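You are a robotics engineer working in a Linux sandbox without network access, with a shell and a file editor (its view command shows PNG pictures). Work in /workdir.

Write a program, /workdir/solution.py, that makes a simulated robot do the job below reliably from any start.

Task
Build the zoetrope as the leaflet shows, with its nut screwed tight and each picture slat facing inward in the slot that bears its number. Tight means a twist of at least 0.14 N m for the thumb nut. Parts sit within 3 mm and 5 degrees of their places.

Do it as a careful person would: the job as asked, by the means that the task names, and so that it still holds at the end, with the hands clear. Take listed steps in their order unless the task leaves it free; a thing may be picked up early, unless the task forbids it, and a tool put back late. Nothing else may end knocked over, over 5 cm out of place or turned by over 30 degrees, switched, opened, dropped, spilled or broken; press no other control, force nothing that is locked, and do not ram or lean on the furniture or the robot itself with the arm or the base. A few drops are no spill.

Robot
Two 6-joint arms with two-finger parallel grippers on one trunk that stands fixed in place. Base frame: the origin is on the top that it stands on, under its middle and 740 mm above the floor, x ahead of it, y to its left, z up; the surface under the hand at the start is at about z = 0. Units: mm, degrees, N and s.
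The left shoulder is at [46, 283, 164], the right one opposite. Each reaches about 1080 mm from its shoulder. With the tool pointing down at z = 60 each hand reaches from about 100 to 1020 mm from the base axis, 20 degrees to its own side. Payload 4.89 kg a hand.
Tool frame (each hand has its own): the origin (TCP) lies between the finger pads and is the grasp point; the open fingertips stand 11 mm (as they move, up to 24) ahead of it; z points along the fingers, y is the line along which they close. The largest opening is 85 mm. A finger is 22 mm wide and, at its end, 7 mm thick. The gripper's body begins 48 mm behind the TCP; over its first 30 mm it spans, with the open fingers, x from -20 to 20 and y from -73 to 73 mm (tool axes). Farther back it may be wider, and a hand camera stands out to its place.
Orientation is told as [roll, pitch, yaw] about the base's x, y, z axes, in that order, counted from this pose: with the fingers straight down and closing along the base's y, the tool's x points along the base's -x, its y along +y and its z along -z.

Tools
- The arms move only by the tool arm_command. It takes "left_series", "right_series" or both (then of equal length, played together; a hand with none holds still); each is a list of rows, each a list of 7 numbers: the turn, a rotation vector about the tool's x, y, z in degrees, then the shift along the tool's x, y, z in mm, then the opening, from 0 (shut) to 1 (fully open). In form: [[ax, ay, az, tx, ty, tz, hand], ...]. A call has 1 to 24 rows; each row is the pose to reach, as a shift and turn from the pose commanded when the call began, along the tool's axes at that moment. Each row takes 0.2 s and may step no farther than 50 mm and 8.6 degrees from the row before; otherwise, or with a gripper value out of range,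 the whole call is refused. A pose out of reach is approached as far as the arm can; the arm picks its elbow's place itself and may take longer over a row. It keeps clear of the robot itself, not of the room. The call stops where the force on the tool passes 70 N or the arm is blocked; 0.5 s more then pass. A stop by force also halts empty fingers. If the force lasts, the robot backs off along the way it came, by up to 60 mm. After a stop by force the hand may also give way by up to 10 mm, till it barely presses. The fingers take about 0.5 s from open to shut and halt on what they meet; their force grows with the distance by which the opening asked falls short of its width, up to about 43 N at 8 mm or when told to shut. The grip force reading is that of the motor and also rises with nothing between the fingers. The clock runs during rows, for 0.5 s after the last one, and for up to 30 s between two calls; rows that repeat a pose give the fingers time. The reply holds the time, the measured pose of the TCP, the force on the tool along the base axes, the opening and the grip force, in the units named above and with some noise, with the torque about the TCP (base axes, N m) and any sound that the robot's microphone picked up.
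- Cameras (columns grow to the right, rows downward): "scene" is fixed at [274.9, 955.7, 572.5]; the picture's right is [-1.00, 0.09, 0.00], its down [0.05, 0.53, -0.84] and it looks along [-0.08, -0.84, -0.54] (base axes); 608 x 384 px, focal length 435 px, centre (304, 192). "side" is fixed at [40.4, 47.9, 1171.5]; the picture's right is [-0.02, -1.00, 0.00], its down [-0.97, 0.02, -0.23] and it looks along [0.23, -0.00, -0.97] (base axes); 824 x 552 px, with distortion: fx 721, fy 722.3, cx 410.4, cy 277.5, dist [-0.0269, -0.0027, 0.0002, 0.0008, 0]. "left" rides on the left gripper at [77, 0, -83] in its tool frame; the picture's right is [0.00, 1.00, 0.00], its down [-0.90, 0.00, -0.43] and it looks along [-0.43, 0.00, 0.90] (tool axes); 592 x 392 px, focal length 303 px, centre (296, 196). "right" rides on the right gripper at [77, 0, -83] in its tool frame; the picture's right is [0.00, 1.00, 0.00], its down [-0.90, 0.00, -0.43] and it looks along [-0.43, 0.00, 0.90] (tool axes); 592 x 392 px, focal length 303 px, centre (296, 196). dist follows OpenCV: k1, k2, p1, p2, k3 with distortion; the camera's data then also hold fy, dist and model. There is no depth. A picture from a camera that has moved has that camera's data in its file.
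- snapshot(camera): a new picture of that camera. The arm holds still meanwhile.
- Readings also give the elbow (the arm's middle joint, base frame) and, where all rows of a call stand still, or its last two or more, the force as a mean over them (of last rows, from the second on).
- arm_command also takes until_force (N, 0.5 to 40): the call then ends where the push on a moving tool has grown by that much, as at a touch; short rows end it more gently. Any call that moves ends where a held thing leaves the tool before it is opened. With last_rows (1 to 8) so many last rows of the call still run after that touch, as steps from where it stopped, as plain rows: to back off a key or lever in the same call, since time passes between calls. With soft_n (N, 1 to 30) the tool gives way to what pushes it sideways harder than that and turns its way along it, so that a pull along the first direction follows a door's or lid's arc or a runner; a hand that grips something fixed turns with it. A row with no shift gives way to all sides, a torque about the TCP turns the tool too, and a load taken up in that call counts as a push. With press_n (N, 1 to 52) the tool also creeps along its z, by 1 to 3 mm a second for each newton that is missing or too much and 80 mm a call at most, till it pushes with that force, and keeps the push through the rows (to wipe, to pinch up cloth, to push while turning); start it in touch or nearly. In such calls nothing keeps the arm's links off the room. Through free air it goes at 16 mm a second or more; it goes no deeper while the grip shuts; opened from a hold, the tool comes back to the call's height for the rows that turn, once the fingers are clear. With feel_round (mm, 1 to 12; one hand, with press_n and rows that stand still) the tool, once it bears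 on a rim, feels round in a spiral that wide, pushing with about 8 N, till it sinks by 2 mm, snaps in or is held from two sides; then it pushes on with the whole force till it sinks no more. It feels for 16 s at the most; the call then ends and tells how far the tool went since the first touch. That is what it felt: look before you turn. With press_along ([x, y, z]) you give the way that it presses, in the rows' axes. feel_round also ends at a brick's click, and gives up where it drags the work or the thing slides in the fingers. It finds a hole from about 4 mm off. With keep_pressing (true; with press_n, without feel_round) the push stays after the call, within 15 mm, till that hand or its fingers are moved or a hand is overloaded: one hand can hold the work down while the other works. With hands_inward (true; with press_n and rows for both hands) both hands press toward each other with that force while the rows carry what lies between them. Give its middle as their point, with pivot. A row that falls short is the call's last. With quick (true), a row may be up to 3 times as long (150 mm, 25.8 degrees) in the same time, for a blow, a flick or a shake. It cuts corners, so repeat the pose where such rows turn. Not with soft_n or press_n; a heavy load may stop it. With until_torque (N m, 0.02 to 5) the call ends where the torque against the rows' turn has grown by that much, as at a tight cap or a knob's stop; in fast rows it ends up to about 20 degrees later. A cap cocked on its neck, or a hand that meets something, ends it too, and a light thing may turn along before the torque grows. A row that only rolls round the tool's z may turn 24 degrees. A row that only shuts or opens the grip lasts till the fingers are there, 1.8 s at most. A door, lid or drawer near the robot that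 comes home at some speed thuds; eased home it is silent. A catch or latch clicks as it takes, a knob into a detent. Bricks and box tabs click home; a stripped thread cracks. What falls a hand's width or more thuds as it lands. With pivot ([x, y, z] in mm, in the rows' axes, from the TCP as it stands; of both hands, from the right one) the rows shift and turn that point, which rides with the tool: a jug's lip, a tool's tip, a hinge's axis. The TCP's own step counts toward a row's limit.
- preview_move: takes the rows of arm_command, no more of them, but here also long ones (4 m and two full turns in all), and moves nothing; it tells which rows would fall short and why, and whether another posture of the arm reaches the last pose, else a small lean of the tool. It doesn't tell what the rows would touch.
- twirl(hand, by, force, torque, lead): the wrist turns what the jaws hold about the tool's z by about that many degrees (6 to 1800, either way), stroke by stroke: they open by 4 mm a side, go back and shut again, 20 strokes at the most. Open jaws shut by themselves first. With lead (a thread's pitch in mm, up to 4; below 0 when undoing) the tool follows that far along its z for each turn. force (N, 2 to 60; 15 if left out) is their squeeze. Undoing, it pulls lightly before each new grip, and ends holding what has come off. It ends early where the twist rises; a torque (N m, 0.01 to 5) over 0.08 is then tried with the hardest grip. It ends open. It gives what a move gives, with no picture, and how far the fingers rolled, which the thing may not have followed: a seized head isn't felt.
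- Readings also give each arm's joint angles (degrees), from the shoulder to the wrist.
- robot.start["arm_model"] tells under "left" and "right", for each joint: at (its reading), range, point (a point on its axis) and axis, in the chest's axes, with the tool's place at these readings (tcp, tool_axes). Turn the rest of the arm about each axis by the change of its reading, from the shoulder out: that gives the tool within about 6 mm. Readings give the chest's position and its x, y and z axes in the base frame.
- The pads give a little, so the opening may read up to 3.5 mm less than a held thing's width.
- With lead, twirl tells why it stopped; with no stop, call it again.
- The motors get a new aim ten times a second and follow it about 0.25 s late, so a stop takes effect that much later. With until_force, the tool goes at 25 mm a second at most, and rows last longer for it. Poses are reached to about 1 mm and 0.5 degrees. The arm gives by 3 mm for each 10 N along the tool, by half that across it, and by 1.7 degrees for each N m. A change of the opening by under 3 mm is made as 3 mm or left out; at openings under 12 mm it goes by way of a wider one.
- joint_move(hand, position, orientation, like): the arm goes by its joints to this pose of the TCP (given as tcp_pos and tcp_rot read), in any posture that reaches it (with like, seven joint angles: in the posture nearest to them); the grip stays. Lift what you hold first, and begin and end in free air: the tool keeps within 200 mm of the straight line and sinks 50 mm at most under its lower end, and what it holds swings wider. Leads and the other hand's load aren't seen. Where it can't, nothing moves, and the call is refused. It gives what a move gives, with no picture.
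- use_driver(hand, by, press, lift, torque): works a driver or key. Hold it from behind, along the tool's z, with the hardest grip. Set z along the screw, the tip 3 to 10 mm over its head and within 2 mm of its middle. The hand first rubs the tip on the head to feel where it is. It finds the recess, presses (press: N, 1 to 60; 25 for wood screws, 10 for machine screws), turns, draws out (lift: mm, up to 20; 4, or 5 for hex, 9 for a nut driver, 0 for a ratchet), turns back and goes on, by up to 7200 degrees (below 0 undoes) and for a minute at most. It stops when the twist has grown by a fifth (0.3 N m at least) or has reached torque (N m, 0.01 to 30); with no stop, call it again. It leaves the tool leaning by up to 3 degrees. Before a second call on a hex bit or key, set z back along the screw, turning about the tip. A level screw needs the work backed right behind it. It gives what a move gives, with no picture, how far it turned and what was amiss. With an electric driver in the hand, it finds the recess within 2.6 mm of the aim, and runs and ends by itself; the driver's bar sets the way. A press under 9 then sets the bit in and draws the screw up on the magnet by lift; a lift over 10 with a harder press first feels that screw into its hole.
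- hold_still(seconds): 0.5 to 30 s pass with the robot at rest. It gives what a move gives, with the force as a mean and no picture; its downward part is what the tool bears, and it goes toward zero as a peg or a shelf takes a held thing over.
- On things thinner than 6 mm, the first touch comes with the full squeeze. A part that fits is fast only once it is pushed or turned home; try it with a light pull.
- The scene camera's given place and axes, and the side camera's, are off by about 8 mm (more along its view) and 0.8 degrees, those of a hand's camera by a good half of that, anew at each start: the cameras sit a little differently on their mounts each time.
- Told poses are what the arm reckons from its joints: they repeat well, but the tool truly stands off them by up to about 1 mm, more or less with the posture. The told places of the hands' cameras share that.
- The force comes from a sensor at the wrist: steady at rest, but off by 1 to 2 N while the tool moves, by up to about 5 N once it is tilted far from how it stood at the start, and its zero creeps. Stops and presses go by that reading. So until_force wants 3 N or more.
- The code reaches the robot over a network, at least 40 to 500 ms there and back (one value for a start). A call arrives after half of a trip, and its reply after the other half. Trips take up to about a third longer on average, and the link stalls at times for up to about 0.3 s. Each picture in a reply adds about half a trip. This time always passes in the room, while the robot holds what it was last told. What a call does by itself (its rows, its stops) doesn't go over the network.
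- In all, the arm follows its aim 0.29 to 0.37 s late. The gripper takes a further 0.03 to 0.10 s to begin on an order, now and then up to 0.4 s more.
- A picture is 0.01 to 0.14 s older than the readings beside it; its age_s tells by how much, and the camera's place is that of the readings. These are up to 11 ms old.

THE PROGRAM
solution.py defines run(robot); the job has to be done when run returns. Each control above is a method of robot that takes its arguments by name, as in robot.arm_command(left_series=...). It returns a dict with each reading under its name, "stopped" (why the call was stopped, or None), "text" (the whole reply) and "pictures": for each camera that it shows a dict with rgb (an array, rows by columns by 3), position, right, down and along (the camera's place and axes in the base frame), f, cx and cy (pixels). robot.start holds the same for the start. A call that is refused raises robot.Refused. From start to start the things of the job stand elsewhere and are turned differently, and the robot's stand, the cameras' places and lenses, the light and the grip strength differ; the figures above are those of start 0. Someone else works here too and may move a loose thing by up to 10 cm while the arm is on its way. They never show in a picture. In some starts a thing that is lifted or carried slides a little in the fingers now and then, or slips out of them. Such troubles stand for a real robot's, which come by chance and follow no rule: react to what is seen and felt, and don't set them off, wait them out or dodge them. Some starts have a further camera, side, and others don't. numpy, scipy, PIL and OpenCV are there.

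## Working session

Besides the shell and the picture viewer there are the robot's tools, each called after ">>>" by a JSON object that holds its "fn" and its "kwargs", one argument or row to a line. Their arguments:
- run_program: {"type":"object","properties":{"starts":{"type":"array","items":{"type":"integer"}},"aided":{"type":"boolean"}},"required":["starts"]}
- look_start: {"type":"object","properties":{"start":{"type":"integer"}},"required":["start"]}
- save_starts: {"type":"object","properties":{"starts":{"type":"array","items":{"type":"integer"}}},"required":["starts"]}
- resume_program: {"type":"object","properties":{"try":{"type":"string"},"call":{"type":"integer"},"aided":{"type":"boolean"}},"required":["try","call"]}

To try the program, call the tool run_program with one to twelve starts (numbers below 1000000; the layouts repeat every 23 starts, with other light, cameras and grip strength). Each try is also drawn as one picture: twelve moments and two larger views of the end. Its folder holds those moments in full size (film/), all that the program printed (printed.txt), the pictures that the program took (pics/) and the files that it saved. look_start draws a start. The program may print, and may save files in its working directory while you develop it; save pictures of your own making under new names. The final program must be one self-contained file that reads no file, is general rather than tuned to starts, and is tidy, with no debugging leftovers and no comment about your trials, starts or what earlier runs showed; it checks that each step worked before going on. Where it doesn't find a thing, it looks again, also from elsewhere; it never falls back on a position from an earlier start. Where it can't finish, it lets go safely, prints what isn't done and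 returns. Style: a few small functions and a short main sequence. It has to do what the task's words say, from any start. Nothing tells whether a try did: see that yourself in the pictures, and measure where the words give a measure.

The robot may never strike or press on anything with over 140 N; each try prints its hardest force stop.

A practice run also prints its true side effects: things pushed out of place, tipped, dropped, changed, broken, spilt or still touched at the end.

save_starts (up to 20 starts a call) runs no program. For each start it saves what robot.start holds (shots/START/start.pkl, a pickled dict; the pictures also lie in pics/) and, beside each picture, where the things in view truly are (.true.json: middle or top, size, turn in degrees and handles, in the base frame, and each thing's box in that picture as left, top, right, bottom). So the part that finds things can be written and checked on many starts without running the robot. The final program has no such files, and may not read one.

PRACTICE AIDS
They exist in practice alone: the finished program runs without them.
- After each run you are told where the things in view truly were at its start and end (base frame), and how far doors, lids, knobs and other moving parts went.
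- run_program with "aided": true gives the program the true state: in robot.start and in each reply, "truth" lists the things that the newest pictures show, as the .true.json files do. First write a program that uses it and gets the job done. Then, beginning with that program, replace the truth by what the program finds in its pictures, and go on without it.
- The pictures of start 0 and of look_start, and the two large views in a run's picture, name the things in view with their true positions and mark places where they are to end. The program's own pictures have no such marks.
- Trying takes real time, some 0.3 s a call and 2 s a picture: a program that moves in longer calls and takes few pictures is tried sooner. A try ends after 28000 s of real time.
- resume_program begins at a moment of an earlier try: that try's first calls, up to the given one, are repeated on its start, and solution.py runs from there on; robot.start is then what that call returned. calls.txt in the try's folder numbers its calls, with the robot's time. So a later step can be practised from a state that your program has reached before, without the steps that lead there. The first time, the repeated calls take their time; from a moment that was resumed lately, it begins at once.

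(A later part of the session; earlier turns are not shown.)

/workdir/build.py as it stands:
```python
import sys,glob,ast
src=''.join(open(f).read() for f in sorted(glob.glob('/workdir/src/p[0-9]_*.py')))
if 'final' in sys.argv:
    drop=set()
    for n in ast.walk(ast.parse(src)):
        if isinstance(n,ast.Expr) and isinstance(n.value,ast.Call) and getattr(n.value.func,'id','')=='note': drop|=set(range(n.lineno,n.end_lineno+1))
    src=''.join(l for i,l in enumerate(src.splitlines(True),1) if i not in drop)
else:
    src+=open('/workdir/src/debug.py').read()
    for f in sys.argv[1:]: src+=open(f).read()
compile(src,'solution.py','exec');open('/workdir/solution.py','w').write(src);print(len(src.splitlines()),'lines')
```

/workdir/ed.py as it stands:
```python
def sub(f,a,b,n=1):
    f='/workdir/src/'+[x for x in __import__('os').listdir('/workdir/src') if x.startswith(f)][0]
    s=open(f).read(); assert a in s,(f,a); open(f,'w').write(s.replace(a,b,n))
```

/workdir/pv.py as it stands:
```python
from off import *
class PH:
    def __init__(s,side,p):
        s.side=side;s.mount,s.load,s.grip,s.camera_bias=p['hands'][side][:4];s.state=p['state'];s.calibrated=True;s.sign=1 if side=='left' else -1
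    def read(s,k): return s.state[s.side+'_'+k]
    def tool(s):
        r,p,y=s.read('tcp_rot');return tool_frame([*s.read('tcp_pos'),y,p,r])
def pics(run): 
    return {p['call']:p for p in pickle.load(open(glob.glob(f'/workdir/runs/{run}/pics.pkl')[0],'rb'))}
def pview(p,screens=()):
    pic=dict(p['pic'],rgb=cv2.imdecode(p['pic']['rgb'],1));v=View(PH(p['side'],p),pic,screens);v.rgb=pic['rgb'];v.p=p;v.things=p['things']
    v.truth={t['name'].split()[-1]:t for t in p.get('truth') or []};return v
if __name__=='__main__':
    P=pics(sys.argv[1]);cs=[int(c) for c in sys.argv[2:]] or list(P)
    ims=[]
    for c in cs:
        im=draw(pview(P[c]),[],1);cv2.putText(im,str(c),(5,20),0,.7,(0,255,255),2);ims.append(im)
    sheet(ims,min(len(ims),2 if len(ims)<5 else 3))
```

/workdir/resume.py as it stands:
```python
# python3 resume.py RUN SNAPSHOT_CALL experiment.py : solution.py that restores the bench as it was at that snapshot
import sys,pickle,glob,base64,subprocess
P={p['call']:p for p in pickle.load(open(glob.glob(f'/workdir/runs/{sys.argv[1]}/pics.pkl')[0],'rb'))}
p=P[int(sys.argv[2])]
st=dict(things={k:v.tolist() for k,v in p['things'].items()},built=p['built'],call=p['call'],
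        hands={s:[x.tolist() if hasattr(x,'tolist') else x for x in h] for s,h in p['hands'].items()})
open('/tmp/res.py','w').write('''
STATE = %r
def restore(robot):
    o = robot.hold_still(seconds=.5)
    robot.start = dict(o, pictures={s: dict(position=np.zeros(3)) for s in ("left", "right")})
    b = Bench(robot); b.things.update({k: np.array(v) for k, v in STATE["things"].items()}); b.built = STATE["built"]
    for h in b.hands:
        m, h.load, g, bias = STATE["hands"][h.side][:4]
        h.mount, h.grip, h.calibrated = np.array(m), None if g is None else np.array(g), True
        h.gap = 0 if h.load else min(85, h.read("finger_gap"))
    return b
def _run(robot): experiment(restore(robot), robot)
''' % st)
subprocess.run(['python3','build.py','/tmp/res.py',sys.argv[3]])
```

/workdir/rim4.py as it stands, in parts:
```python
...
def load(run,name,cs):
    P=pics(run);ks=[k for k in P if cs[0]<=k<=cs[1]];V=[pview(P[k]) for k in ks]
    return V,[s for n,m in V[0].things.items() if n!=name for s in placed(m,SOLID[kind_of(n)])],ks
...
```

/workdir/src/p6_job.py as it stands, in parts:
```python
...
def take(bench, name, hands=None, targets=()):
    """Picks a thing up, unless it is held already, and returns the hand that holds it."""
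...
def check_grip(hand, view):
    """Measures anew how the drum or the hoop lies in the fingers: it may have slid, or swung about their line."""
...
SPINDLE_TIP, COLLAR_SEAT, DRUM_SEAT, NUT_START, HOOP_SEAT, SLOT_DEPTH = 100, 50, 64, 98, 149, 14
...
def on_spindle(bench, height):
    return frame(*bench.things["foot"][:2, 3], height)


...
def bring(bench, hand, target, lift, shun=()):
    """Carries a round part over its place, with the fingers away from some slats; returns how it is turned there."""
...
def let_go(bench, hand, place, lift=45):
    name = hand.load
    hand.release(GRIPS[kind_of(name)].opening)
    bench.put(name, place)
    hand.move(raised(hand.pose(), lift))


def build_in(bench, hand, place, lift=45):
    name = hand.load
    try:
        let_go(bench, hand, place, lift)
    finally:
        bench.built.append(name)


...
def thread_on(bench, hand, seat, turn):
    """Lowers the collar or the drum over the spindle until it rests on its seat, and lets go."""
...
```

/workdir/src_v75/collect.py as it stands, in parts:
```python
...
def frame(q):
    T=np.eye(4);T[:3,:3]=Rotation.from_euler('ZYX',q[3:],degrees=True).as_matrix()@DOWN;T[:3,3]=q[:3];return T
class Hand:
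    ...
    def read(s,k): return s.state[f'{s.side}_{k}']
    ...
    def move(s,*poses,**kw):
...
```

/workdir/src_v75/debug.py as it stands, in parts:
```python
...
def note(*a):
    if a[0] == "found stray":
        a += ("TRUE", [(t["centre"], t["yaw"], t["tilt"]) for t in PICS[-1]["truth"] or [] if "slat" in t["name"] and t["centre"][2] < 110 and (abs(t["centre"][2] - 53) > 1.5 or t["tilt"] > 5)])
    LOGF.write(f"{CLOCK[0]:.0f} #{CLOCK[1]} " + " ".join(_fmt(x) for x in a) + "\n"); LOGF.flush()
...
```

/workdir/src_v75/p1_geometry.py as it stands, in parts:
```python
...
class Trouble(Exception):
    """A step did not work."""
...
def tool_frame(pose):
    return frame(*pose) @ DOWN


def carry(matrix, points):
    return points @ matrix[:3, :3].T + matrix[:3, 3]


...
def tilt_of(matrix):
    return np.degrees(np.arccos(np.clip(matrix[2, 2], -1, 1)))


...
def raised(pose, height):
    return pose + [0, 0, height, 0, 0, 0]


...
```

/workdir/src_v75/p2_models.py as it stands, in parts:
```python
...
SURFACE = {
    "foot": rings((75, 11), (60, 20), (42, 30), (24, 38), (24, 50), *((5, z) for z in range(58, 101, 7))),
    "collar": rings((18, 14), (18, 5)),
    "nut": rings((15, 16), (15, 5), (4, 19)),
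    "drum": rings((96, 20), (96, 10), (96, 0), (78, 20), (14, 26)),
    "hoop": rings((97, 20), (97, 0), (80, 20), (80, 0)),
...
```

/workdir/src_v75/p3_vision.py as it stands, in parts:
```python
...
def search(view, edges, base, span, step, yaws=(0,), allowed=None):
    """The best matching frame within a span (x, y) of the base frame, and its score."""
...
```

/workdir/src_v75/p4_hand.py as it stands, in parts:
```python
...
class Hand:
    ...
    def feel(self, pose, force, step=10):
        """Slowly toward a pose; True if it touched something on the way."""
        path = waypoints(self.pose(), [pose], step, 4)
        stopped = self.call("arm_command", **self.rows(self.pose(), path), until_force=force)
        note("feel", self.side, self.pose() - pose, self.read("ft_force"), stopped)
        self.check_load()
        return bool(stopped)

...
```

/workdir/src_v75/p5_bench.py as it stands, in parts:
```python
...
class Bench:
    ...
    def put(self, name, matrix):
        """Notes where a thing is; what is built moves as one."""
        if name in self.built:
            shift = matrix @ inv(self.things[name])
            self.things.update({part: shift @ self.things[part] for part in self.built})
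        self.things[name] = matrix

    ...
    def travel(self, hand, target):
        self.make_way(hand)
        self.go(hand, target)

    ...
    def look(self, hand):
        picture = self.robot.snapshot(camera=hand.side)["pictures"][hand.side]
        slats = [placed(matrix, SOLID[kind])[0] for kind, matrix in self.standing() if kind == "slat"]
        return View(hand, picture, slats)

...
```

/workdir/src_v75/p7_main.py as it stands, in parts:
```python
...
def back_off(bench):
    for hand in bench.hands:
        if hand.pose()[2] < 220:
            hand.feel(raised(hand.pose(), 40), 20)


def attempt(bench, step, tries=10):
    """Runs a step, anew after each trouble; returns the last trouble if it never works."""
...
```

```bash
cd /workdir; export OMP_NUM_THREADS=1; grep -v -e preview -e unreach -e "head pan" runs/078_start14/log.txt | cut -c1-150; python3 - <<'E'
import glob,re,numpy as np
v=[]
for f in glob.glob('runs/0[4-7]*/log.txt'):
    for l in open(f,errors='ignore'):
        m=re.search(r"grip hoop <\[(.*?)\]> seen <\[(.*?)\]> .*?([\d.]+)$",l)
        if m:
            b=np.array(m[2].split(),float); v.append((round(float(np.hypot(b[4],180-abs(b[5]))),1),float(m[3])))
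print(len(v),sorted(v)[-8:],sorted(x[1] for x in v)[:8])
E
grep -a -h "leant" runs/0[4-7]*/log.txt | wc -l; grep -a -l "leant" runs/0[3-7]*/log.txt
python3 - <<'E'
from ed import sub
sub('p4','''        self.load = self.grip = None  # what it holds, and that thing's frame in the tool's
''','''        self.load = self.grip = None  # what it holds, and that thing's frame in the tool's
        self.origin = None  # the pose at which it took hold
''')
sub('p6','''    hand.load, hand.grip = name, inv(grasp)
''','''    hand.load, hand.grip, hand.origin = name, inv(grasp), hand.pose()
''')
sub('p6','''# ---------------------------------------------------------------- a collar or nut that has fallen
''','''def keep_level(bench, hand, view):
    """Puts the drum or the hoop back if it has swung: its low side first, then round that until it lies flat."""
    check_grip(hand, view)
    name, place, swung = hand.load, bench.things[hand.load], tool_frame(hand.origin) @ hand.grip
    if tilt_of(inv(place) @ swung) < 10:
        return
    low = SURFACE[name][carry(swung, SURFACE[name])[:, 2].argmin()]
    pinch = carry(inv(hand.grip), np.array([0, 0, 15]))
    spokes = np.linspace(swung[:3, :3] @ (pinch - low), place[:3, :3] @ (pinch - low), 4)
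    arc = carry(place, low) + spokes * norm(pinch - low) / norm(spokes, axis=1, keepdims=True)
    poses = [hand.origin + [*shift, 0, 0, 0] for shift in arc - carry(swung, pinch)]
    bench.travel(hand, raised(poses[0], 12))
    for pose in poses:
        hand.feel(pose, 12)
    let_go(bench, hand, place)
    raise Trouble(f"the {name} has swung in the fingers")


# ---------------------------------------------------------------- a collar or nut that has fallen
''')
sub('p6','''    check_grip(hand, bench.look(hand))
    turn = bring(bench, hand, on_spindle(bench, DRUM_SEAT), 55)
    check_grip(hand, bench.look(hand))
''','''    keep_level(bench, hand, bench.look(hand))
    turn = bring(bench, hand, on_spindle(bench, DRUM_SEAT), 55)
    keep_level(bench, hand, bench.look(hand))
''')
sub('p6','''    hand = take(bench, "hoop")
    turn = bring(bench, hand, on_spindle(bench, HOOP_SEAT), 35, leaning)
''','''    hand = take(bench, "hoop")
    keep_level(bench, hand, bench.look(hand))
    turn = bring(bench, hand, on_spindle(bench, HOOP_SEAT), 35, leaning)
''')
E
cat > exp6.py <<'E'
def experiment(bench, robot): pass
E
python3 resume.py 076_start14 166 exp6.py
```

```text
154 #3 chose take the nut right [380.0 -310.0 24.5 -0.03 0.00 0.00] cost 0.20 room 28.4
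154 #5 chose get a view right [380.0 -310.0 114.5 -0.03 0.00 0.00] cost 0 room 50.7
155 #8 measure nut right <[380.5 -310.8 0.00 -150.0 0.00 0.00]> support 0.72 moved 0.98
155 #8 measure hoop right <[421.8 -344.2 0.00 0.00 0.00 0.00]> support 0.72 moved 52.7
155 #10 chose take the nut right [380.5 -310.8 24.5 -45.0 0.00 0.00] cost 25.3 room 4.50
155 #12 chose get a view right [380.5 -310.8 114.5 -45.0 0.00 0.00] cost 0 room 50.5
158 #15 measure nut right <[380.3 -310.5 0.00 -150.0 0.00 0.00]> support 0.69 moved 0.37
158 #15 measure hoop right <[421.8 -343.9 0.00 0.00 0.00 0.00]> support 0.80 moved 0.28
162 #19 feel right [0.65 -0.20 0.00 -0.17 -0.30 -0.10] [-0.30 -0.20 0.70] None
162 #19 before closing [381.0 -310.7 24.5 -45.2 -0.30 -0.10] [-0.30 -0.20 0.70]
164 #20 closed nut 30.0 43.2 [-0.20 0.60 0.80]
164 #21 pic closed
165 #23 pic lifted
165 #24 END cpu 0.43
86 [(3.0, 0.62), (3.2, 0.57), (3.2, 0.6), (3.4, 0.49), (3.4, 0.65), (3.6, 0.55), (3.6, 0.62), (4.9, 0.57)] [0.47, 0.49, 0.49, 0.49, 0.49, 0.49, 0.52, 0.52]
6
runs/077_start18/log.txt
1748 lines
```

>>> {"fn": "resume_program", "kwargs": {
  "try": "075_start14",
  "call": 206
}}

```text
start 14: the program ran to its end; ended at 176 s after 1 calls; force stops 1, the hardest at 70 N; side effects: zt nut is still touched; picture: runs/079_start14/film.png
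truly, at the start (base frame, mm): zoetrope foot middle [293.0, 47.0, 50.0], turned -78.0 degrees; steel collar middle [103.0, 105.0, 7.0], turned -76.0 degrees; slotted drum middle [254.0, 477.0, 13.0], turned -99.0 degrees; picture slat middle [265.0, -96.0, 53.0], turned -90.0 degrees; picture slat middle [170.0, 216.0, 53.0], turned -90.0 degrees; picture slat middle [360.0, 216.0, 53.0], turned -90.0 degrees; picture slat middle [170.0, -96.0, 53.0], turned -90.0 degrees; picture slat middle [265.0, 216.0, 53.0], turned -90.0 degrees; picture slat middle [360.0, -96.0, 53.0], turned -90.0 degrees; picture slat middle [170.0, 280.0, 53.0], turned -90.0 degrees; picture slat middle [265.0, -160.0, 53.0], turned -90.0 degrees; picture slat middle [360.0, -160.0, 53.0], turned -90.0 degrees; picture slat middle [265.0, 280.0, 53.0], turned -90.0 degrees; picture slat middle [170.0, -160.0, 53.0], turned -90.0 degrees; picture slat middle [360.0, 280.0, 53.0], turned -90.0 degrees; red hoop middle [368.0, -329.0, 10.0], turned -60.0 degrees
truly, at the end (base frame, mm): zoetrope foot middle [293.0, 47.0, 50.0], turned -78.0 degrees; steel collar middle [293.0, 47.0, 57.0], turned -76.0 degrees; slotted drum middle [254.0, 477.0, 13.0], turned -99.0 degrees; picture slat middle [265.0, -96.0, 53.0], turned -90.0 degrees; picture slat middle [170.0, 216.0, 53.0], turned -90.0 degrees; picture slat middle [360.0, 216.0, 53.0], turned -90.0 degrees; picture slat middle [170.0, -96.0, 53.0], turned -90.0 degrees; picture slat middle [265.0, 216.0, 53.0], turned -90.0 degrees; picture slat middle [360.0, -96.0, 53.0], turned -90.0 degrees; picture slat middle [170.0, 280.0, 53.0], turned -90.0 degrees; picture slat middle [265.0, -160.0, 53.0], turned -90.0 degrees; picture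 slat middle [360.0, -160.0, 53.0], turned -90.0 degrees; picture slat middle [265.0, 280.0, 53.0], turned -90.0 degrees; picture slat middle [170.0, -160.0, 53.0], turned -90.0 degrees; picture slat middle [360.0, 280.0, 53.0], turned -90.0 degrees; red hoop middle [420.0, -342.0, 10.0], turned -60.0 degrees
```

```bash
cd /workdir; export OMP_NUM_THREADS=1; cat > exp5.py <<'E'
def experiment(bench, robot):
    bench.left.origin = np.array([251.3, 449.6, 34.2, -59.4, 35.2, .2])
    try: keep_level(bench, bench.left, bench.look(bench.left))
    except Trouble as t: print(t)
    bench.look(bench.left)
    back_off(bench)
    print(attempt(bench, mount_drum, 3))
E
python3 resume.py 076_start18 213 exp5.py
```

```text
1754 lines
```

>>> {"fn": "resume_program", "kwargs": {
  "try": "076_start18",
  "call": 213,
  "aided": true
}}

```text
start 18: the program ran to its end; ended at 265 s after 7 calls; force stops 0; side effects: zt nut is still touched; picture: runs/080_start18/film.png
truly, at the start (base frame, mm): zoetrope foot middle [289.0, 83.0, 50.0], turned -93.0 degrees; steel collar middle [101.0, 121.0, 7.0], turned -124.0 degrees; slotted drum middle [248.0, 455.0, 13.0], turned -105.0 degrees; picture slat middle [265.0, -96.0, 53.0], turned -90.0 degrees; picture slat middle [170.0, 216.0, 53.0], turned -90.0 degrees; picture slat middle [360.0, 216.0, 53.0], turned -90.0 degrees; picture slat middle [170.0, -96.0, 53.0], turned -90.0 degrees; picture slat middle [265.0, 216.0, 53.0], turned -90.0 degrees; picture slat middle [360.0, -96.0, 53.0], turned -90.0 degrees; picture slat middle [170.0, 280.0, 53.0], turned -90.0 degrees; picture slat middle [265.0, -160.0, 53.0], turned -90.0 degrees; picture slat middle [360.0, -160.0, 53.0], turned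 -90.0 degrees; picture slat middle [265.0, 280.0, 53.0], turned -90.0 degrees; picture slat middle [170.0, -160.0, 53.0], turned -90.0 degrees; picture slat middle [360.0, 280.0, 53.0], turned -90.0 degrees; red hoop middle [245.0, -342.0, 10.0], turned -69.0 degrees
truly, at the end (base frame, mm): zoetrope foot middle [289.0, 83.0, 50.0], turned -93.0 degrees; steel collar middle [289.0, 83.0, 57.0], turned -125.0 degrees; slotted drum middle [268.0, 453.0, 13.0], turned -88.0 degrees; picture slat middle [265.0, -96.0, 53.0], turned -90.0 degrees; picture slat middle [170.0, 216.0, 53.0], turned -90.0 degrees; picture slat middle [360.0, 216.0, 53.0], turned -90.0 degrees; picture slat middle [170.0, -96.0, 53.0], turned -90.0 degrees; picture slat middle [265.0, 216.0, 53.0], turned -90.0 degrees; picture slat middle [360.0, -96.0, 53.0], turned -90.0 degrees; picture slat middle [170.0, 280.0, 53.0], turned -90.0 degrees; picture slat middle [265.0, -160.0, 53.0], turned -90.0 degrees; picture slat middle [360.0, -160.0, 53.0], turned -90.0 degrees; picture slat middle [265.0, 280.0, 53.0], turned -90.0 degrees; picture slat middle [170.0, -160.0, 53.0], turned -90.0 degrees; picture slat middle [360.0, 280.0, 53.0], turned -90.0 degrees; red hoop middle [245.0, -342.0, 10.0], turned -69.0 degrees
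the left arm fell short of its aim
Traceback (most recent call last):
  File "solution.py", line 1730, in run
    try: _run(Spy(robot))
         ~~~~^^^^^^^^^^^^
  File "solution.py", line 1747, in _run
    def _run(robot): experiment(restore(robot), robot)
                     ~~~~~~~~~~^^^^^^^^^^^^^^^^^^^^^^^
  File "solution.py", line 1753, in experiment
    back_off(bench)
    ~~~~~~~~^^^^^^^
  File "solution.py", line 1640, in back_off
    hand.feel(raised(hand.pose(), 40), 20)
    ~~~~~~~~~^^^^^^^^^^^^^^^^^^^^^^^^^^^^^
  File "solution.py", line 589, in feel
    self.check_load()
    ~~~~~~~~~~~~~~~^^
  File "solution.py", line 610, in check_load
    raise Trouble(f"the {kind_of(name)} slipped out of the fingers")
<run_path>.Trouble: the drum slipped out of the fingers
```

```bash
cd /workdir; export OMP_NUM_THREADS=1; grep -v -e "head pan" runs/080_start18/log.txt | cut -c1-260; cat runs/080_start18/calls.txt | tail -8; python3 pv.py 080_start18
```

```text
258 #2 truth-in-hand!! drum [-5.71 0.52 2.82] tilt 31 0.51 at [252.0 449.9 88.8] gap 27.6
258 #2 grip drum <[-14.4 0.00 31.7 129.3 23.9 153.7]> seen <[-13.2 1.17 33.4 126.8 29.7 152.5]> 0 0.13
258 #2 grip drum <[-14.4 0.00 31.7 129.3 23.9 153.7]> seen <[-23.4 2.00 29.8 110.7 42.8 124.8]> -15 1.00
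260 #4 truth-in-hand!! drum [-1.52 -0.28 0.12] tilt 34 30.9 at [251.6 449.8 97.6] gap 27.6
262 #5 truth-in-hand!! drum [-3.14 0.05 -2.44] tilt 45 30.7 at [242.8 465.8 102.4] gap 28.3
262 #6 truth-in-hand!! drum [-3.14 0.05 -2.44] tilt 45 30.7 at [242.8 465.8 102.4] gap 28.3
265 #7 truth-in-hand!! drum [-80.8 19.0 59.8] tilt 1 30.0 at [238.0 466.2 138.3] gap 0.00
265 #7 feel left [-4.80 0.40 -4.10 -1.70 0.50 -1.90] [-0.40 -0.20 0.10] stopped in row 4 (left hand): the held thing left the tool; the commanded pose is now the measured one
265 #7 END cpu 0.13
213 255.8 s snapshot
214 257.5 s hold_still
215 258.1 s snapshot
216 258.9 s preview_move
217 260.2 s arm_command
218 261.5 s arm_command
219 262.1 s snapshot
220 264.9 s arm_command
```

View /workdir/v/a.png

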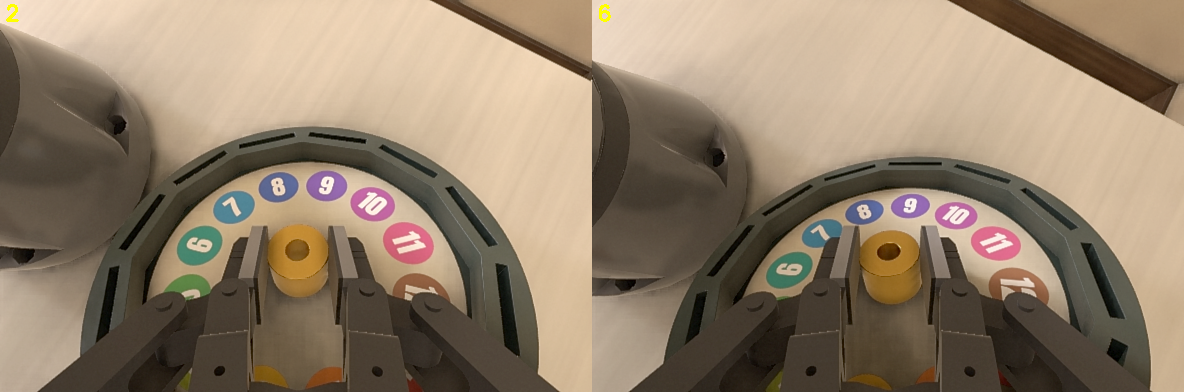

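```bash
cd /workdir; export OMP_NUM_THREADS=1; cat > exp7.py <<'E'
def experiment(bench, robot):
    h = bench.left; p = h.pose()
    for k in range(1, 17):
        h.move(raised(p, 5 * k))
        v = bench.look(h)
        t = [t for t in PICS[-1]["truth"] if "drum" in t["name"]][0]
        note("LIFT", h.pose(), h.read("ft_force"), h.read("wrist_torque"), h.read("finger_gap"), t["centre"], t["yaw"], t["tilt"], h.read("joint angles"))
E
python3 resume.py 076_start18 211 exp7.py
```

```text
1754 lines
```

>>> {"fn": "resume_program", "kwargs": {
  "try": "076_start18",
  "call": 211,
  "aided": true
}}

```text
start 18: the program ran to its end; ended at 290 s after 33 calls; force stops 0; side effects: zt drum is still touched; zt nut is still touched; picture: runs/081_start18/film.png
truly, at the start (base frame, mm): zoetrope foot middle [289.0, 83.0, 50.0], turned -93.0 degrees; steel collar middle [101.0, 121.0, 7.0], turned -124.0 degrees; slotted drum middle [248.0, 455.0, 13.0], turned -105.0 degrees; picture slat middle [265.0, -96.0, 53.0], turned -90.0 degrees; picture slat middle [170.0, 216.0, 53.0], turned -90.0 degrees; picture slat middle [360.0, 216.0, 53.0], turned -90.0 degrees; picture slat middle [170.0, -96.0, 53.0], turned -90.0 degrees; picture slat middle [265.0, 216.0, 53.0], turned -90.0 degrees; picture slat middle [360.0, -96.0, 53.0], turned -90.0 degrees; picture slat middle [170.0, 280.0, 53.0], turned -90.0 degrees; picture slat middle [265.0, -160.0, 53.0], turned -90.0 degrees; picture slat middle [360.0, -160.0, 53.0], turned -90.0 degrees; picture slat middle [265.0, 280.0, 53.0], turned -90.0 degrees; picture slat middle [170.0, -160.0, 53.0], turned -90.0 degrees; picture slat middle [360.0, 280.0, 53.0], turned -90.0 degrees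; red hoop middle [245.0, -342.0, 10.0], turned -69.0 degrees
truly, at the end (base frame, mm): zoetrope foot middle [289.0, 83.0, 50.0], turned -93.0 degrees; steel collar middle [289.0, 83.0, 57.0], turned -125.0 degrees; slotted drum middle [250.0, 453.0, 88.0], turned -114.0 degrees; picture slat middle [265.0, -96.0, 53.0], turned -90.0 degrees; picture slat middle [170.0, 216.0, 53.0], turned -90.0 degrees; picture slat middle [360.0, 216.0, 53.0], turned -90.0 degrees; picture slat middle [170.0, -96.0, 53.0], turned -90.0 degrees; picture slat middle [265.0, 216.0, 53.0], turned -90.0 degrees; picture slat middle [360.0, -96.0, 53.0], turned -90.0 degrees; picture slat middle [170.0, 280.0, 53.0], turned -90.0 degrees; picture slat middle [265.0, -160.0, 53.0], turned -90.0 degrees; picture slat middle [360.0, -160.0, 53.0], turned -90.0 degrees; picture slat middle [265.0, 280.0, 53.0], turned -90.0 degrees; picture slat middle [170.0, -160.0, 53.0], turned -90.0 degrees; picture slat middle [360.0, 280.0, 53.0], turned -90.0 degrees; red hoop middle [245.0, -342.0, 10.0], turned -69.0 degrees
```

```bash
cd /workdir; grep -a -e LIFT -e reply runs/081_start18/log.txt | grep -v "head pan" | cut -c1-220
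```

```text
256 #3 LIFT [251.2 449.7 37.3 -59.6 34.9 -0.20] [0.10 -0.30 -2.80] [0.03 0.04 -0.02] 26.8 [247.0 455.0 17.0] -105.0 0 [-10.1 -10.6 0.00 155.9 131.4 122.4 -65.6]
259 #5 LIFT [251.0 449.9 45.1 -59.6 34.9 -0.10] [-0.30 -0.10 -3.00] [0.02 0.00 -0.03] 26.8 [247.0 455.0 24.0] -105.0 0 [-10.2 -12.8 0.00 155.3 128.8 122.4 -65.7]
261 #7 LIFT [251.7 449.4 48.3 -59.6 34.9 -0.20] [0.00 -0.20 -2.80] [0.01 0.02 -0.01] 26.8 [248.0 455.0 28.0] -105.0 0 [-10.0 -13.5 0.00 154.9 127.6 122.4 -65.6]
263 #9 LIFT [251.2 449.5 52.8 -58.6 34.6 1.40] [0.40 -1.40 -10.4] [0.26 -0.68 0.00] 27.2 [248.0 455.0 32.0] -104.0 3 [-10.0 -15.2 0.00 155.2 127.4 122.5 -65.4]
265 #11 LIFT [253.6 450.2 60.6 -59.5 34.8 0.30] [9.00 3.00 -8.50] [0.17 -0.76 -0.18] 27.6 [250.0 455.0 39.0] -105.0 8 [-10.1 -16.2 0.00 153.8 124.3 122.5 -65.8]
267 #13 LIFT [253.0 450.0 64.5 -59.2 35.0 0.30] [11.3 3.30 -8.80] [0.20 -0.81 -0.15] 27.6 [250.0 455.0 42.0] -105.0 11 [-9.90 -16.9 0.00 153.4 122.9 122.6 -65.3]
269 #15 LIFT [251.9 449.3 68.7 -59.5 34.9 0.20] [14.7 2.80 -8.30] [0.31 -0.95 -0.16] 27.9 [249.0 454.0 46.0] -106.0 14 [-9.90 -18.1 0.00 153.1 121.5 122.4 -65.5]
272 #17 LIFT [251.2 449.7 73.8 -59.3 34.8 0.00] [13.4 3.00 -7.10] [0.28 -0.90 -0.12] 28.3 [249.0 455.0 51.0] -106.0 18 [-10.2 -19.3 0.00 152.6 119.6 122.3 -65.5]
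274 #19 LIFT [251.0 449.5 79.0 -59.4 34.8 -0.10] [11.7 3.20 -6.60] [0.21 -0.86 -0.10] 28.9 [249.0 454.0 55.0] -107.0 22 [-10.1 -20.4 0.00 152.0 117.9 122.3 -65.5]
276 #21 LIFT [251.0 449.4 83.8 -59.7 35.0 -0.50] [8.30 2.40 -6.20] [0.15 -0.73 -0.06] 29.3 [249.0 454.0 59.0] -108.0 27 [-10.1 -21.0 0.00 151.4 116.3 122.4 -65.5]
278 #23 LIFT [250.4 449.7 88.2 -59.9 35.3 -0.70] [6.70 2.20 -6.90] [0.22 -0.73 -0.12] 29.3 [248.0 454.0 63.0] -110.0 31 [-10.0 -21.6 0.00 150.9 114.9 122.5 -65.5]
280 #25 LIFT [250.4 449.2 94.3 -59.3 34.8 -0.20] [4.60 0.70 -6.20] [0.19 -0.52 -0.05] 28.9 [249.0 453.0 68.0] -112.0 36 [-10.2 -23.1 0.00 150.5 113.5 122.2 -65.4]
282 #27 LIFT [251.5 449.4 99.0 -59.9 35.1 -0.60] [3.00 0.40 -5.30] [0.03 -0.41 0.02] 27.9 [250.0 453.0 73.0] -113.0 38 [-9.90 -23.3 0.00 149.7 112.1 122.4 -65.5]
284 #29 LIFT [250.9 449.1 103.9 -59.5 34.6 -0.20] [3.20 0.00 -5.30] [0.09 -0.39 0.03] 27.9 [250.0 452.0 78.0] -113.0 39 [-10.3 -24.8 0.00 149.5 111.2 122.1 -65.8]
287 #31 LIFT [251.3 449.2 109.0 -59.3 35.0 0.00] [3.60 -0.30 -5.30] [0.08 -0.41 0.06] 27.9 [250.0 453.0 83.0] -113.0 39 [-9.90 -25.1 0.00 148.8 109.7 122.5 -65.2]
289 #33 LIFT [252.0 449.9 113.7 -59.8 35.1 -0.30] [2.90 -0.40 -4.50] [0.05 -0.34 0.06] 27.6 [250.0 453.0 88.0] -114.0 40 [-9.90 -25.6 0.00 148.2 108.7 122.5 -65.6]
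```

```bash
cd /workdir; export OMP_NUM_THREADS=1; python3 - <<'E'
import glob,json,numpy as np,re
D={}
for f in glob.glob('shots/*/pics/*.true.json')+glob.glob('shots/*/*.true.json'):
    s=int(f.split('/')[1])%23
    j=json.load(open(f)); j=j if isinstance(j,list) else j.get('things',j)
    for t in j:
        n=t['name'].split()[-1]
        if n in('drum','hoop'):
            c=t.get('centre') or t.get('middle'); D[n,s]=(round(np.hypot(c[0]-60,abs(c[1])-420)),s,c[:2])
for n in('drum','hoop'): print(n,len([k for k in D if k[0]==n]),sorted(v for k,v in D.items() if k[0]==n)[:7])
from ed import sub
sub('p6','''def pick_up(bench, hand, name, place, grasp):
''','''def draw_clear(bench, hand):
    """Draws the drum or the hoop away from an arm's base, which would catch its rim on the way up."""
    place = bench.things[hand.load]
    away = place[:2, 3] - [60, 420 * np.sign(place[1, 3])]
    if norm(away) < 212:
        shift = away * (212 / norm(away) - 1)
        bench.put(hand.load, frame(*shift) @ place)
        hand.origin[:2] += shift
        hand.move(raised(hand.pose(), 6), raised(hand.origin, 8), step=8)


def pick_up(bench, hand, name, place, grasp):
''')
sub('p6','''    note("pic", bench.look(hand) and "closed")
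''','''    note("pic", bench.look(hand) and "closed")
    if name in ("drum", "hoop"):
        draw_clear(bench, hand)
''')
E
cat > exp7.py <<'E'
def experiment(bench, robot):
    h = bench.left; h.origin = h.pose()
    draw_clear(bench, h); p = h.pose()
    for k in range(1, 7):
        h.move(raised(p, 18 * k))
        v = bench.look(h)
        t = [t for t in PICS[-1]["truth"] if "drum" in t["name"]][0]
        note("LIFT", h.pose(), h.read("ft_force"), h.read("wrist_torque"), h.read("finger_gap"), t["centre"], t["yaw"], t["tilt"])
    keep_level(bench, h, v)
    turn = bring(bench, h, on_spindle(bench, DRUM_SEAT), 55)
    keep_level(bench, h, bench.look(h))
    build_in(bench, h, thread_on(bench, h, DRUM_SEAT, turn), 70)
E
python3 resume.py 076_start18 211 exp7.py
```

```text
drum 12 [(201, 10, [242.0, 505.0]), (202, 1, [257.0, 464.0]), (204, 7, [260.0, 462.0]), (210, 4, [258.0, 490.0]), (216, 6, [276.0, 429.0]), (221, 3, [275.0, 469.0]), (225, 2, [275.0, 488.0])]
hoop 12 [(209, 11, [234.0, -305.0]), (217, 3, [203.0, -257.0]), (220, 1, [266.0, -344.0]), (222, 2, [231.0, -279.0]), (224, 9, [276.0, -360.0]), (236, 5, [237.0, -264.0]), (239, 0, [286.0, -341.0])]
1772 lines
```

>>> {"fn": "resume_program", "kwargs": {
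  "try": "076_start18",
  "call": 211,
  "aided": true
}}

```text
start 18: the program ran to its end; ended at 287 s after 25 calls; force stops 0; side effects: zt nut is still touched; picture: runs/082_start18/film.png
truly, at the start (base frame, mm): zoetrope foot middle [289.0, 83.0, 50.0], turned -93.0 degrees; steel collar middle [101.0, 121.0, 7.0], turned -124.0 degrees; slotted drum middle [248.0, 455.0, 13.0], turned -105.0 degrees; picture slat middle [265.0, -96.0, 53.0], turned -90.0 degrees; picture slat middle [170.0, 216.0, 53.0], turned -90.0 degrees; picture slat middle [360.0, 216.0, 53.0], turned -90.0 degrees; picture slat middle [170.0, -96.0, 53.0], turned -90.0 degrees; picture slat middle [265.0, 216.0, 53.0], turned -90.0 degrees; picture slat middle [360.0, -96.0, 53.0], turned -90.0 degrees; picture slat middle [170.0, 280.0, 53.0], turned -90.0 degrees; picture slat middle [265.0, -160.0, 53.0], turned -90.0 degrees; picture slat middle [360.0, -160.0, 53.0], turned -90.0 degrees; picture slat middle [265.0, 280.0, 53.0], turned -90.0 degrees; picture slat middle [170.0, -160.0, 53.0], turned -90.0 degrees; picture slat middle [360.0, 280.0, 53.0], turned -90.0 degrees; red hoop middle [245.0, -342.0, 10.0], turned -69.0 degrees
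truly, at the end (base frame, mm): zoetrope foot middle [289.0, 83.0, 50.0], turned -93.0 degrees; steel collar middle [289.0, 83.0, 57.0], turned -125.0 degrees; slotted drum middle [289.0, 83.0, 77.0], turned -105.0 degrees; picture slat middle [265.0, -96.0, 53.0], turned -90.0 degrees; picture slat middle [170.0, 216.0, 53.0], turned -90.0 degrees; picture slat middle [360.0, 216.0, 53.0], turned -90.0 degrees; picture slat middle [170.0, -96.0, 53.0], turned -90.0 degrees; picture slat middle [265.0, 216.0, 53.0], turned -90.0 degrees; picture slat middle [360.0, -96.0, 53.0], turned -90.0 degrees; picture slat middle [170.0, 280.0, 53.0], turned -90.0 degrees; picture slat middle [265.0, -160.0, 53.0], turned -90.0 degrees; picture slat middle [360.0, -160.0, 53.0], turned -90.0 degrees; picture slat middle [265.0, 280.0, 53.0], turned -90.0 degrees; picture slat middle [170.0, -160.0, 53.0], turned -90.0 degrees; picture slat middle [360.0, 280.0, 53.0], turned -90.0 degrees; red hoop middle [245.0, -342.0, 10.0], turned -69.0 degrees
```

```bash
cd /workdir; export OMP_NUM_THREADS=1; grep -a -v -e "head pan" runs/082_start18/log.txt | cut -c1-170; cat > exp5.py <<'E'
def experiment(bench, robot):
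    bench.left.origin = np.array([251.3 + 40, 449.6 + 8, 34.2, -59.4, 35.2, .2]); bench.put("drum", frame(40, 8) @ bench.things["drum"])
    bench.left.move(bench.left.pose() + [40, 8, 20, 0, 0, 0])
    try: keep_level(bench, bench.left, bench.look(bench.left))
    except Trouble as t: print(t)
    bench.look(bench.left); note("true", [t for t in PICS[-1]["truth"] if "drum" in t["name"]][0]["centre"], bench.things["drum"])
    back_off(bench)
    print(attempt(bench, mount_drum, 3))
E
python3 resume.py 076_start18 213 exp5.py
```

```text
258 #4 truth-in-hand drum [0.77 -0.51 -0.45] tilt 0 0.19 at [270.9 453.5 59.4] gap 26.8
258 #4 LIFT [270.9 453.5 59.4 -59.6 34.9 -0.20] [-0.10 0.20 -2.90] [-0.03 0.01 0.00] 26.8 [267.0 459.0 39.0] -105.0 0
261 #6 truth-in-hand drum [0.56 0.13 0.01] tilt 0 0.19 at [271.4 453.1 76.9] gap 26.8
261 #6 LIFT [271.4 453.1 76.9 -59.6 34.9 -0.20] [-0.70 -0.30 -2.70] [0.02 -0.06 -0.05] 26.8 [268.0 459.0 56.0] -105.0 0
263 #8 truth-in-hand drum [0.70 -0.01 -0.25] tilt 0 0.19 at [271.5 454.2 95.6] gap 26.8
263 #8 LIFT [271.5 454.2 95.6 -59.6 34.9 -0.20] [0.10 -0.30 -2.50] [0.01 0.01 0.00] 26.8 [268.0 460.0 75.0] -105.0 0
265 #10 truth-in-hand drum [0.58 -0.06 -0.22] tilt 0 0.19 at [271.5 453.3 113.7] gap 26.8
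265 #10 LIFT [271.5 453.3 113.7 -59.6 34.9 -0.20] [-0.40 -0.30 -2.80] [0.02 -0.03 -0.03] 26.8 [268.0 459.0 93.0] -105.0 0
267 #12 truth-in-hand drum [0.77 -0.27 -0.08] tilt 0 0.19 at [270.8 453.2 130.7] gap 26.8
267 #12 LIFT [270.8 453.2 130.7 -59.6 34.9 -0.20] [-0.50 -0.10 -3.20] [0.02 -0.03 -0.04] 26.8 [267.0 459.0 110.0] -105.0 0
269 #14 truth-in-hand drum [0.16 -0.90 -0.39] tilt 0 0.19 at [272.0 454.1 148.8] gap 26.8
269 #14 LIFT [272.0 454.1 148.8 -59.6 34.9 -0.20] [-0.40 -0.10 -2.80] [0.01 -0.04 -0.02] 26.8 [268.0 459.0 128.0] -105.0 0
269 #14 grip drum <[-14.4 0.00 31.7 129.3 23.9 153.7]> seen <[-13.6 0.45 31.3 129.5 23.7 153.6]> 0 0.97
269 #16 chose put the drum on left [292.1 77.0 97.5 -59.8 34.9 0.30] cost 0.82 room 21.1
276 #20 truth-in-hand drum [-0.67 -0.84 0.05] tilt 1 0.33 at [291.2 76.7 152.9] gap 26.8
276 #20 grip drum <[-13.6 0.45 31.3 129.5 23.7 153.6]> seen <[-13.6 0.45 31.3 129.5 23.7 153.6]> 0 0.97
282 #22 feel left [-0.07 0.30 0.53 0.10 0.01 0.29] [0.10 0.20 -3.00] stopped in row 6 (left hand): the force on the tool changed by as much as was asked; the commanded po
282 #22 lower drum [0 0] short 0.53
284 #23 feel left [0.00 0.10 4.00 0.10 0.00 0.00] [0.10 -0.20 -2.40] stopped in row 1 (left hand): the force on the tool changed by as much as was asked; the commanded po
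287 #25 END cpu 0.54
1768 lines
```

>>> {"fn": "resume_program", "kwargs": {
  "try": "076_start18",
  "call": 213,
  "aided": true
}}

```text
start 18: the program ran to its end; ended at 331 s after 58 calls; force stops 0; side effects: zt nut is still touched; picture: runs/083_start18/film.png
truly, at the start (base frame, mm): zoetrope foot middle [289.0, 83.0, 50.0], turned -93.0 degrees; steel collar middle [101.0, 121.0, 7.0], turned -124.0 degrees; slotted drum middle [248.0, 455.0, 13.0], turned -105.0 degrees; picture slat middle [265.0, -96.0, 53.0], turned -90.0 degrees; picture slat middle [170.0, 216.0, 53.0], turned -90.0 degrees; picture slat middle [360.0, 216.0, 53.0], turned -90.0 degrees; picture slat middle [170.0, -96.0, 53.0], turned -90.0 degrees; picture slat middle [265.0, 216.0, 53.0], turned -90.0 degrees; picture slat middle [360.0, -96.0, 53.0], turned -90.0 degrees; picture slat middle [170.0, 280.0, 53.0], turned -90.0 degrees; picture slat middle [265.0, -160.0, 53.0], turned -90.0 degrees; picture slat middle [360.0, -160.0, 53.0], turned -90.0 degrees; picture slat middle [265.0, 280.0, 53.0], turned -90.0 degrees; picture slat middle [170.0, -160.0, 53.0], turned -90.0 degrees; picture slat middle [360.0, 280.0, 53.0], turned -90.0 degrees; red hoop middle [245.0, -342.0, 10.0], turned -69.0 degrees
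truly, at the end (base frame, mm): zoetrope foot middle [289.0, 83.0, 50.0], turned -93.0 degrees; steel collar middle [289.0, 83.0, 57.0], turned -125.0 degrees; slotted drum middle [289.0, 83.0, 77.0], turned -105.0 degrees; picture slat middle [265.0, -96.0, 53.0], turned -90.0 degrees; picture slat middle [170.0, 216.0, 53.0], turned -90.0 degrees; picture slat middle [360.0, 216.0, 53.0], turned -90.0 degrees; picture slat middle [170.0, -96.0, 53.0], turned -90.0 degrees; picture slat middle [265.0, 216.0, 53.0], turned -90.0 degrees; picture slat middle [360.0, -96.0, 53.0], turned -90.0 degrees; picture slat middle [170.0, 280.0, 53.0], turned -90.0 degrees; picture slat middle [265.0, -160.0, 53.0], turned -90.0 degrees; picture slat middle [360.0, -160.0, 53.0], turned -90.0 degrees; picture slat middle [265.0, 280.0, 53.0], turned -90.0 degrees; picture slat middle [170.0, -160.0, 53.0], turned -90.0 degrees; picture slat middle [360.0, 280.0, 53.0], turned -90.0 degrees; red hoop middle [245.0, -342.0, 10.0], turned -69.0 degrees
the drum has swung in the fingers
None
```

```bash
cd /workdir; grep -a -v -e "head pan" -e preview -e unreach runs/083_start18/log.txt | cut -c1-150
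```

```text
259 #2 truth-in-hand!! drum [-5.80 -0.14 3.13] tilt 30 0.19 at [291.9 458.2 108.1] gap 27.2
259 #3 truth-in-hand!! drum [-5.80 -0.14 3.13] tilt 30 0.19 at [291.9 458.2 108.1] gap 27.2
259 #3 grip drum <[-14.4 0.00 31.7 129.3 23.9 153.7]> seen <[-14.8 1.37 34.6 127.3 26.4 150.1]> 0 0.09
259 #3 grip drum <[-14.4 0.00 31.7 129.3 23.9 153.7]> seen <[-24.0 0.97 30.0 112.7 42.0 124.0]> -15 0.98
265 #7 feel left [0.45 0.33 -0.51 -0.00 0.00 0.10] [-0.60 -0.40 -2.30] None
267 #8 truth-in-hand!! drum [0.23 -0.70 0.81] tilt 21 30.1 at [284.6 464.8 73.6] gap 26.8
267 #8 feel left [0.16 -0.26 0.47 -0.20 0.20 -0.30] [0.10 -0.10 -0.70] None
269 #9 truth-in-hand!! drum [0.96 -1.31 2.64] tilt 10 30.3 at [289.8 457.7 57.7] gap 26.8
269 #9 feel left [-0.57 0.15 0.53 -0.10 0.00 0.00] [-0.30 -0.60 -1.00] None
271 #10 truth-in-hand!! drum [1.91 -1.40 3.56] tilt 0 30.3 at [294.5 452.6 41.9] gap 26.8
271 #10 feel left [-0.01 -0.06 1.57 -0.10 0.00 0.10] [-1.40 1.80 4.80] None
275 #13 true [290.0 459.0 13.0] <[288.4 463.3 0.00 -14.6 0.00 0.00]>
279 #14 feel left [0.20 -0.20 0.20 0.00 0.10 0.00] [-0.20 -0.20 -0.40] None
279 #17 chose get a view left [289.2 83.1 150.0 -0.00 0.00 0.00] cost 0 room 34.9
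286 #21 measure foot left <[289.1 83.2 0.00 0.00 0.00 0.00]> support 0.89 moved 0.17
286 #31 chose take the drum left [291.4 458.3 33.0 -59.6 35.0 -0.00] cost 7.06 room 19.7
286 #33 chose get a view left [291.4 458.3 123.0 -59.6 35.0 -0.00] cost 0 room 19.7
300 #37 measure drum left <[290.9 459.6 0.00 -14.2 0.00 0.00]> support 0.97 moved 4.45
308 #42 feel left [0.36 0.33 0.50 0.25 -0.20 0.00] [-0.40 -0.30 0.30] None
308 #42 before closing [294.2 454.9 33.5 -59.0 34.8 0.00] [-0.40 -0.30 0.30]
310 #43 closed drum 26.8 41.8 [-0.30 -1.90 1.80]
310 #44 truth-in-hand drum [-0.45 -0.35 -0.31] tilt 0 0.27 at [294.1 454.7 33.5] gap 26.8
310 #44 pic closed
312 #46 truth-in-hand drum [-0.02 -0.56 -0.50] tilt 0 0.27 at [294.4 454.6 88.1] gap 26.8
312 #46 pic lifted
312 #47 truth-in-hand drum [-0.02 -0.56 -0.50] tilt 0 0.27 at [294.4 454.6 88.1] gap 26.8
312 #47 grip drum <[-14.5 0.00 30.8 129.3 23.9 153.7]> seen <[-14.2 0.47 30.5 129.6 24.0 153.6]> 0 0.98
312 #49 chose put the drum on left [291.6 77.8 97.1 -59.7 35.1 0.17] cost 0.85 room 21.1
320 #53 truth-in-hand drum [-0.53 0.21 0.23] tilt 0 0.27 at [291.1 77.7 150.6] gap 26.8
320 #53 grip drum <[-14.2 0.47 30.5 129.6 24.0 153.6]> seen <[-14.2 0.47 30.5 129.6 24.0 153.7]> 0 0.98
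326 #55 feel left [0.04 0.31 0.36 -0.43 -0.13 -0.15] [-0.60 -0.10 -2.20] None
326 #55 lower drum [0 0] short 0.36
327 #56 feel left [-0.10 0.20 4.10 0.00 0.00 0.00] [-0.50 -0.40 -2.20] stopped in row 1 (left hand): the force on the tool changed by as much as was a
331 #58 END cpu 2.33
```

```bash
cd /workdir; export OMP_NUM_THREADS=1; python3 build.py final; python3 -m pyflakes solution.py 2>&1 | head; awk 'length>120' solution.py | wc -l; grep -n -e "note(" -e "open(" -e pickle solution.py; diff final_v75.py solution.py; cp solution.py final_v84.py; cp -r src src_v84
```

```text
1661 lines
python3.13: No module named pyflakes
0
508a509
>         self.origin = None  # the pose at which it took hold
947c948
<     hand.load, hand.grip = name, inv(grasp)
---
>     hand.load, hand.grip, hand.origin = name, inv(grasp), hand.pose()
950a952,962
> def draw_clear(bench, hand):
>     """Draws the drum or the hoop away from an arm's base, which would catch its rim on the way up."""
>     place = bench.things[hand.load]
>     away = place[:2, 3] - [60, 420 * np.sign(place[1, 3])]
>     if norm(away) < 212:
>         shift = away * (212 / norm(away) - 1)
>         bench.put(hand.load, frame(*shift) @ place)
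>         hand.origin[:2] += shift
>         hand.move(raised(hand.pose(), 6), raised(hand.origin, 8), step=8)
> 
> 
955a968,969
>     if name in ("drum", "hoop"):
>         draw_clear(bench, hand)
965c979
<         planned = bench.things[name]
---
>         planned, hoop = bench.things[name], bench.things["hoop"]
967,968c981,985
<         bench.inspect(hand, name, viewpoints(hand, name, grasp))
<         if apart(planned, bench.things[name]) < 8 and abs(wrap(yaw_of(planned) - yaw_of(bench.things[name]))) < 5:
---
>         view = bench.inspect(hand, name, viewpoints(hand, name, grasp))
>         if name in ("collar", "nut") and apart(planned, hoop) < 160:  # its rim may have come into the fingers' way
>             bench.measure(view, "hoop", 100)
>         moved = max(apart(planned, bench.things[name]), apart(hoop, bench.things["hoop"]))
>         if moved < 8 and abs(wrap(yaw_of(planned) - yaw_of(bench.things[name]))) < 5:
974,979c991,998
<     """Measures anew how the drum or the hoop lies in the fingers."""
<     view = view.unscreened()
<     freedom = [5, 5, 5, 5 * (hand.load == "drum"), 5, 5]
<     found, support = fit([view], EDGES[hand.load], view.tool @ hand.grip, freedom, 14)
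<     if support > .35:
<         hand.grip = inv(view.tool) @ found
---
>     """Measures anew how the drum or the hoop lies in the fingers: it may have slid, or swung about their line."""
>     view, freedom = view.unscreened(), [5, 5, 5, 5 * (hand.load == "drum"), 5, 5]
>     for swing in (0, -15, 15, -30, 30, -45, 45):
>         start = view.tool @ frame(z=15, pitch=swing) @ frame(z=-15) @ hand.grip
>         found, support = fit([view], EDGES[hand.load], start, freedom, 20 if swing else 14)
>         if support > (.6 if swing or hand.load == "drum" else .35):
>             hand.grip = inv(view.tool) @ found
>             return
1090a1110,1127
> def keep_level(bench, hand, view):
>     """Puts the drum or the hoop back if it has swung: its low side first, then round that until it lies flat."""
>     check_grip(hand, view)
>     name, place, swung = hand.load, bench.things[hand.load], tool_frame(hand.origin) @ hand.grip
>     if tilt_of(inv(place) @ swung) < 10:
>         return
>     low = SURFACE[name][carry(swung, SURFACE[name])[:, 2].argmin()]
>     pinch = carry(inv(hand.grip), np.array([0, 0, 15]))
>     spokes = np.linspace(swung[:3, :3] @ (pinch - low), place[:3, :3] @ (pinch - low), 4)
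>     arc = carry(place, low) + spokes * norm(pinch - low) / norm(spokes, axis=1, keepdims=True)
>     poses = [hand.origin + [*shift, 0, 0, 0] for shift in arc - carry(swung, pinch)]
>     bench.travel(hand, raised(poses[0], 12))
>     for pose in poses:
>         hand.feel(pose, 12)
>     let_go(bench, hand, place)
>     raise Trouble(f"the {name} has swung in the fingers")
> 
> 
1381a1419
>     keep_level(bench, hand, bench.look(hand))
1383c1421
<     check_grip(hand, bench.look(hand))
---
>     keep_level(bench, hand, bench.look(hand))
1521a1560
>     keep_level(bench, hand, bench.look(hand))
```

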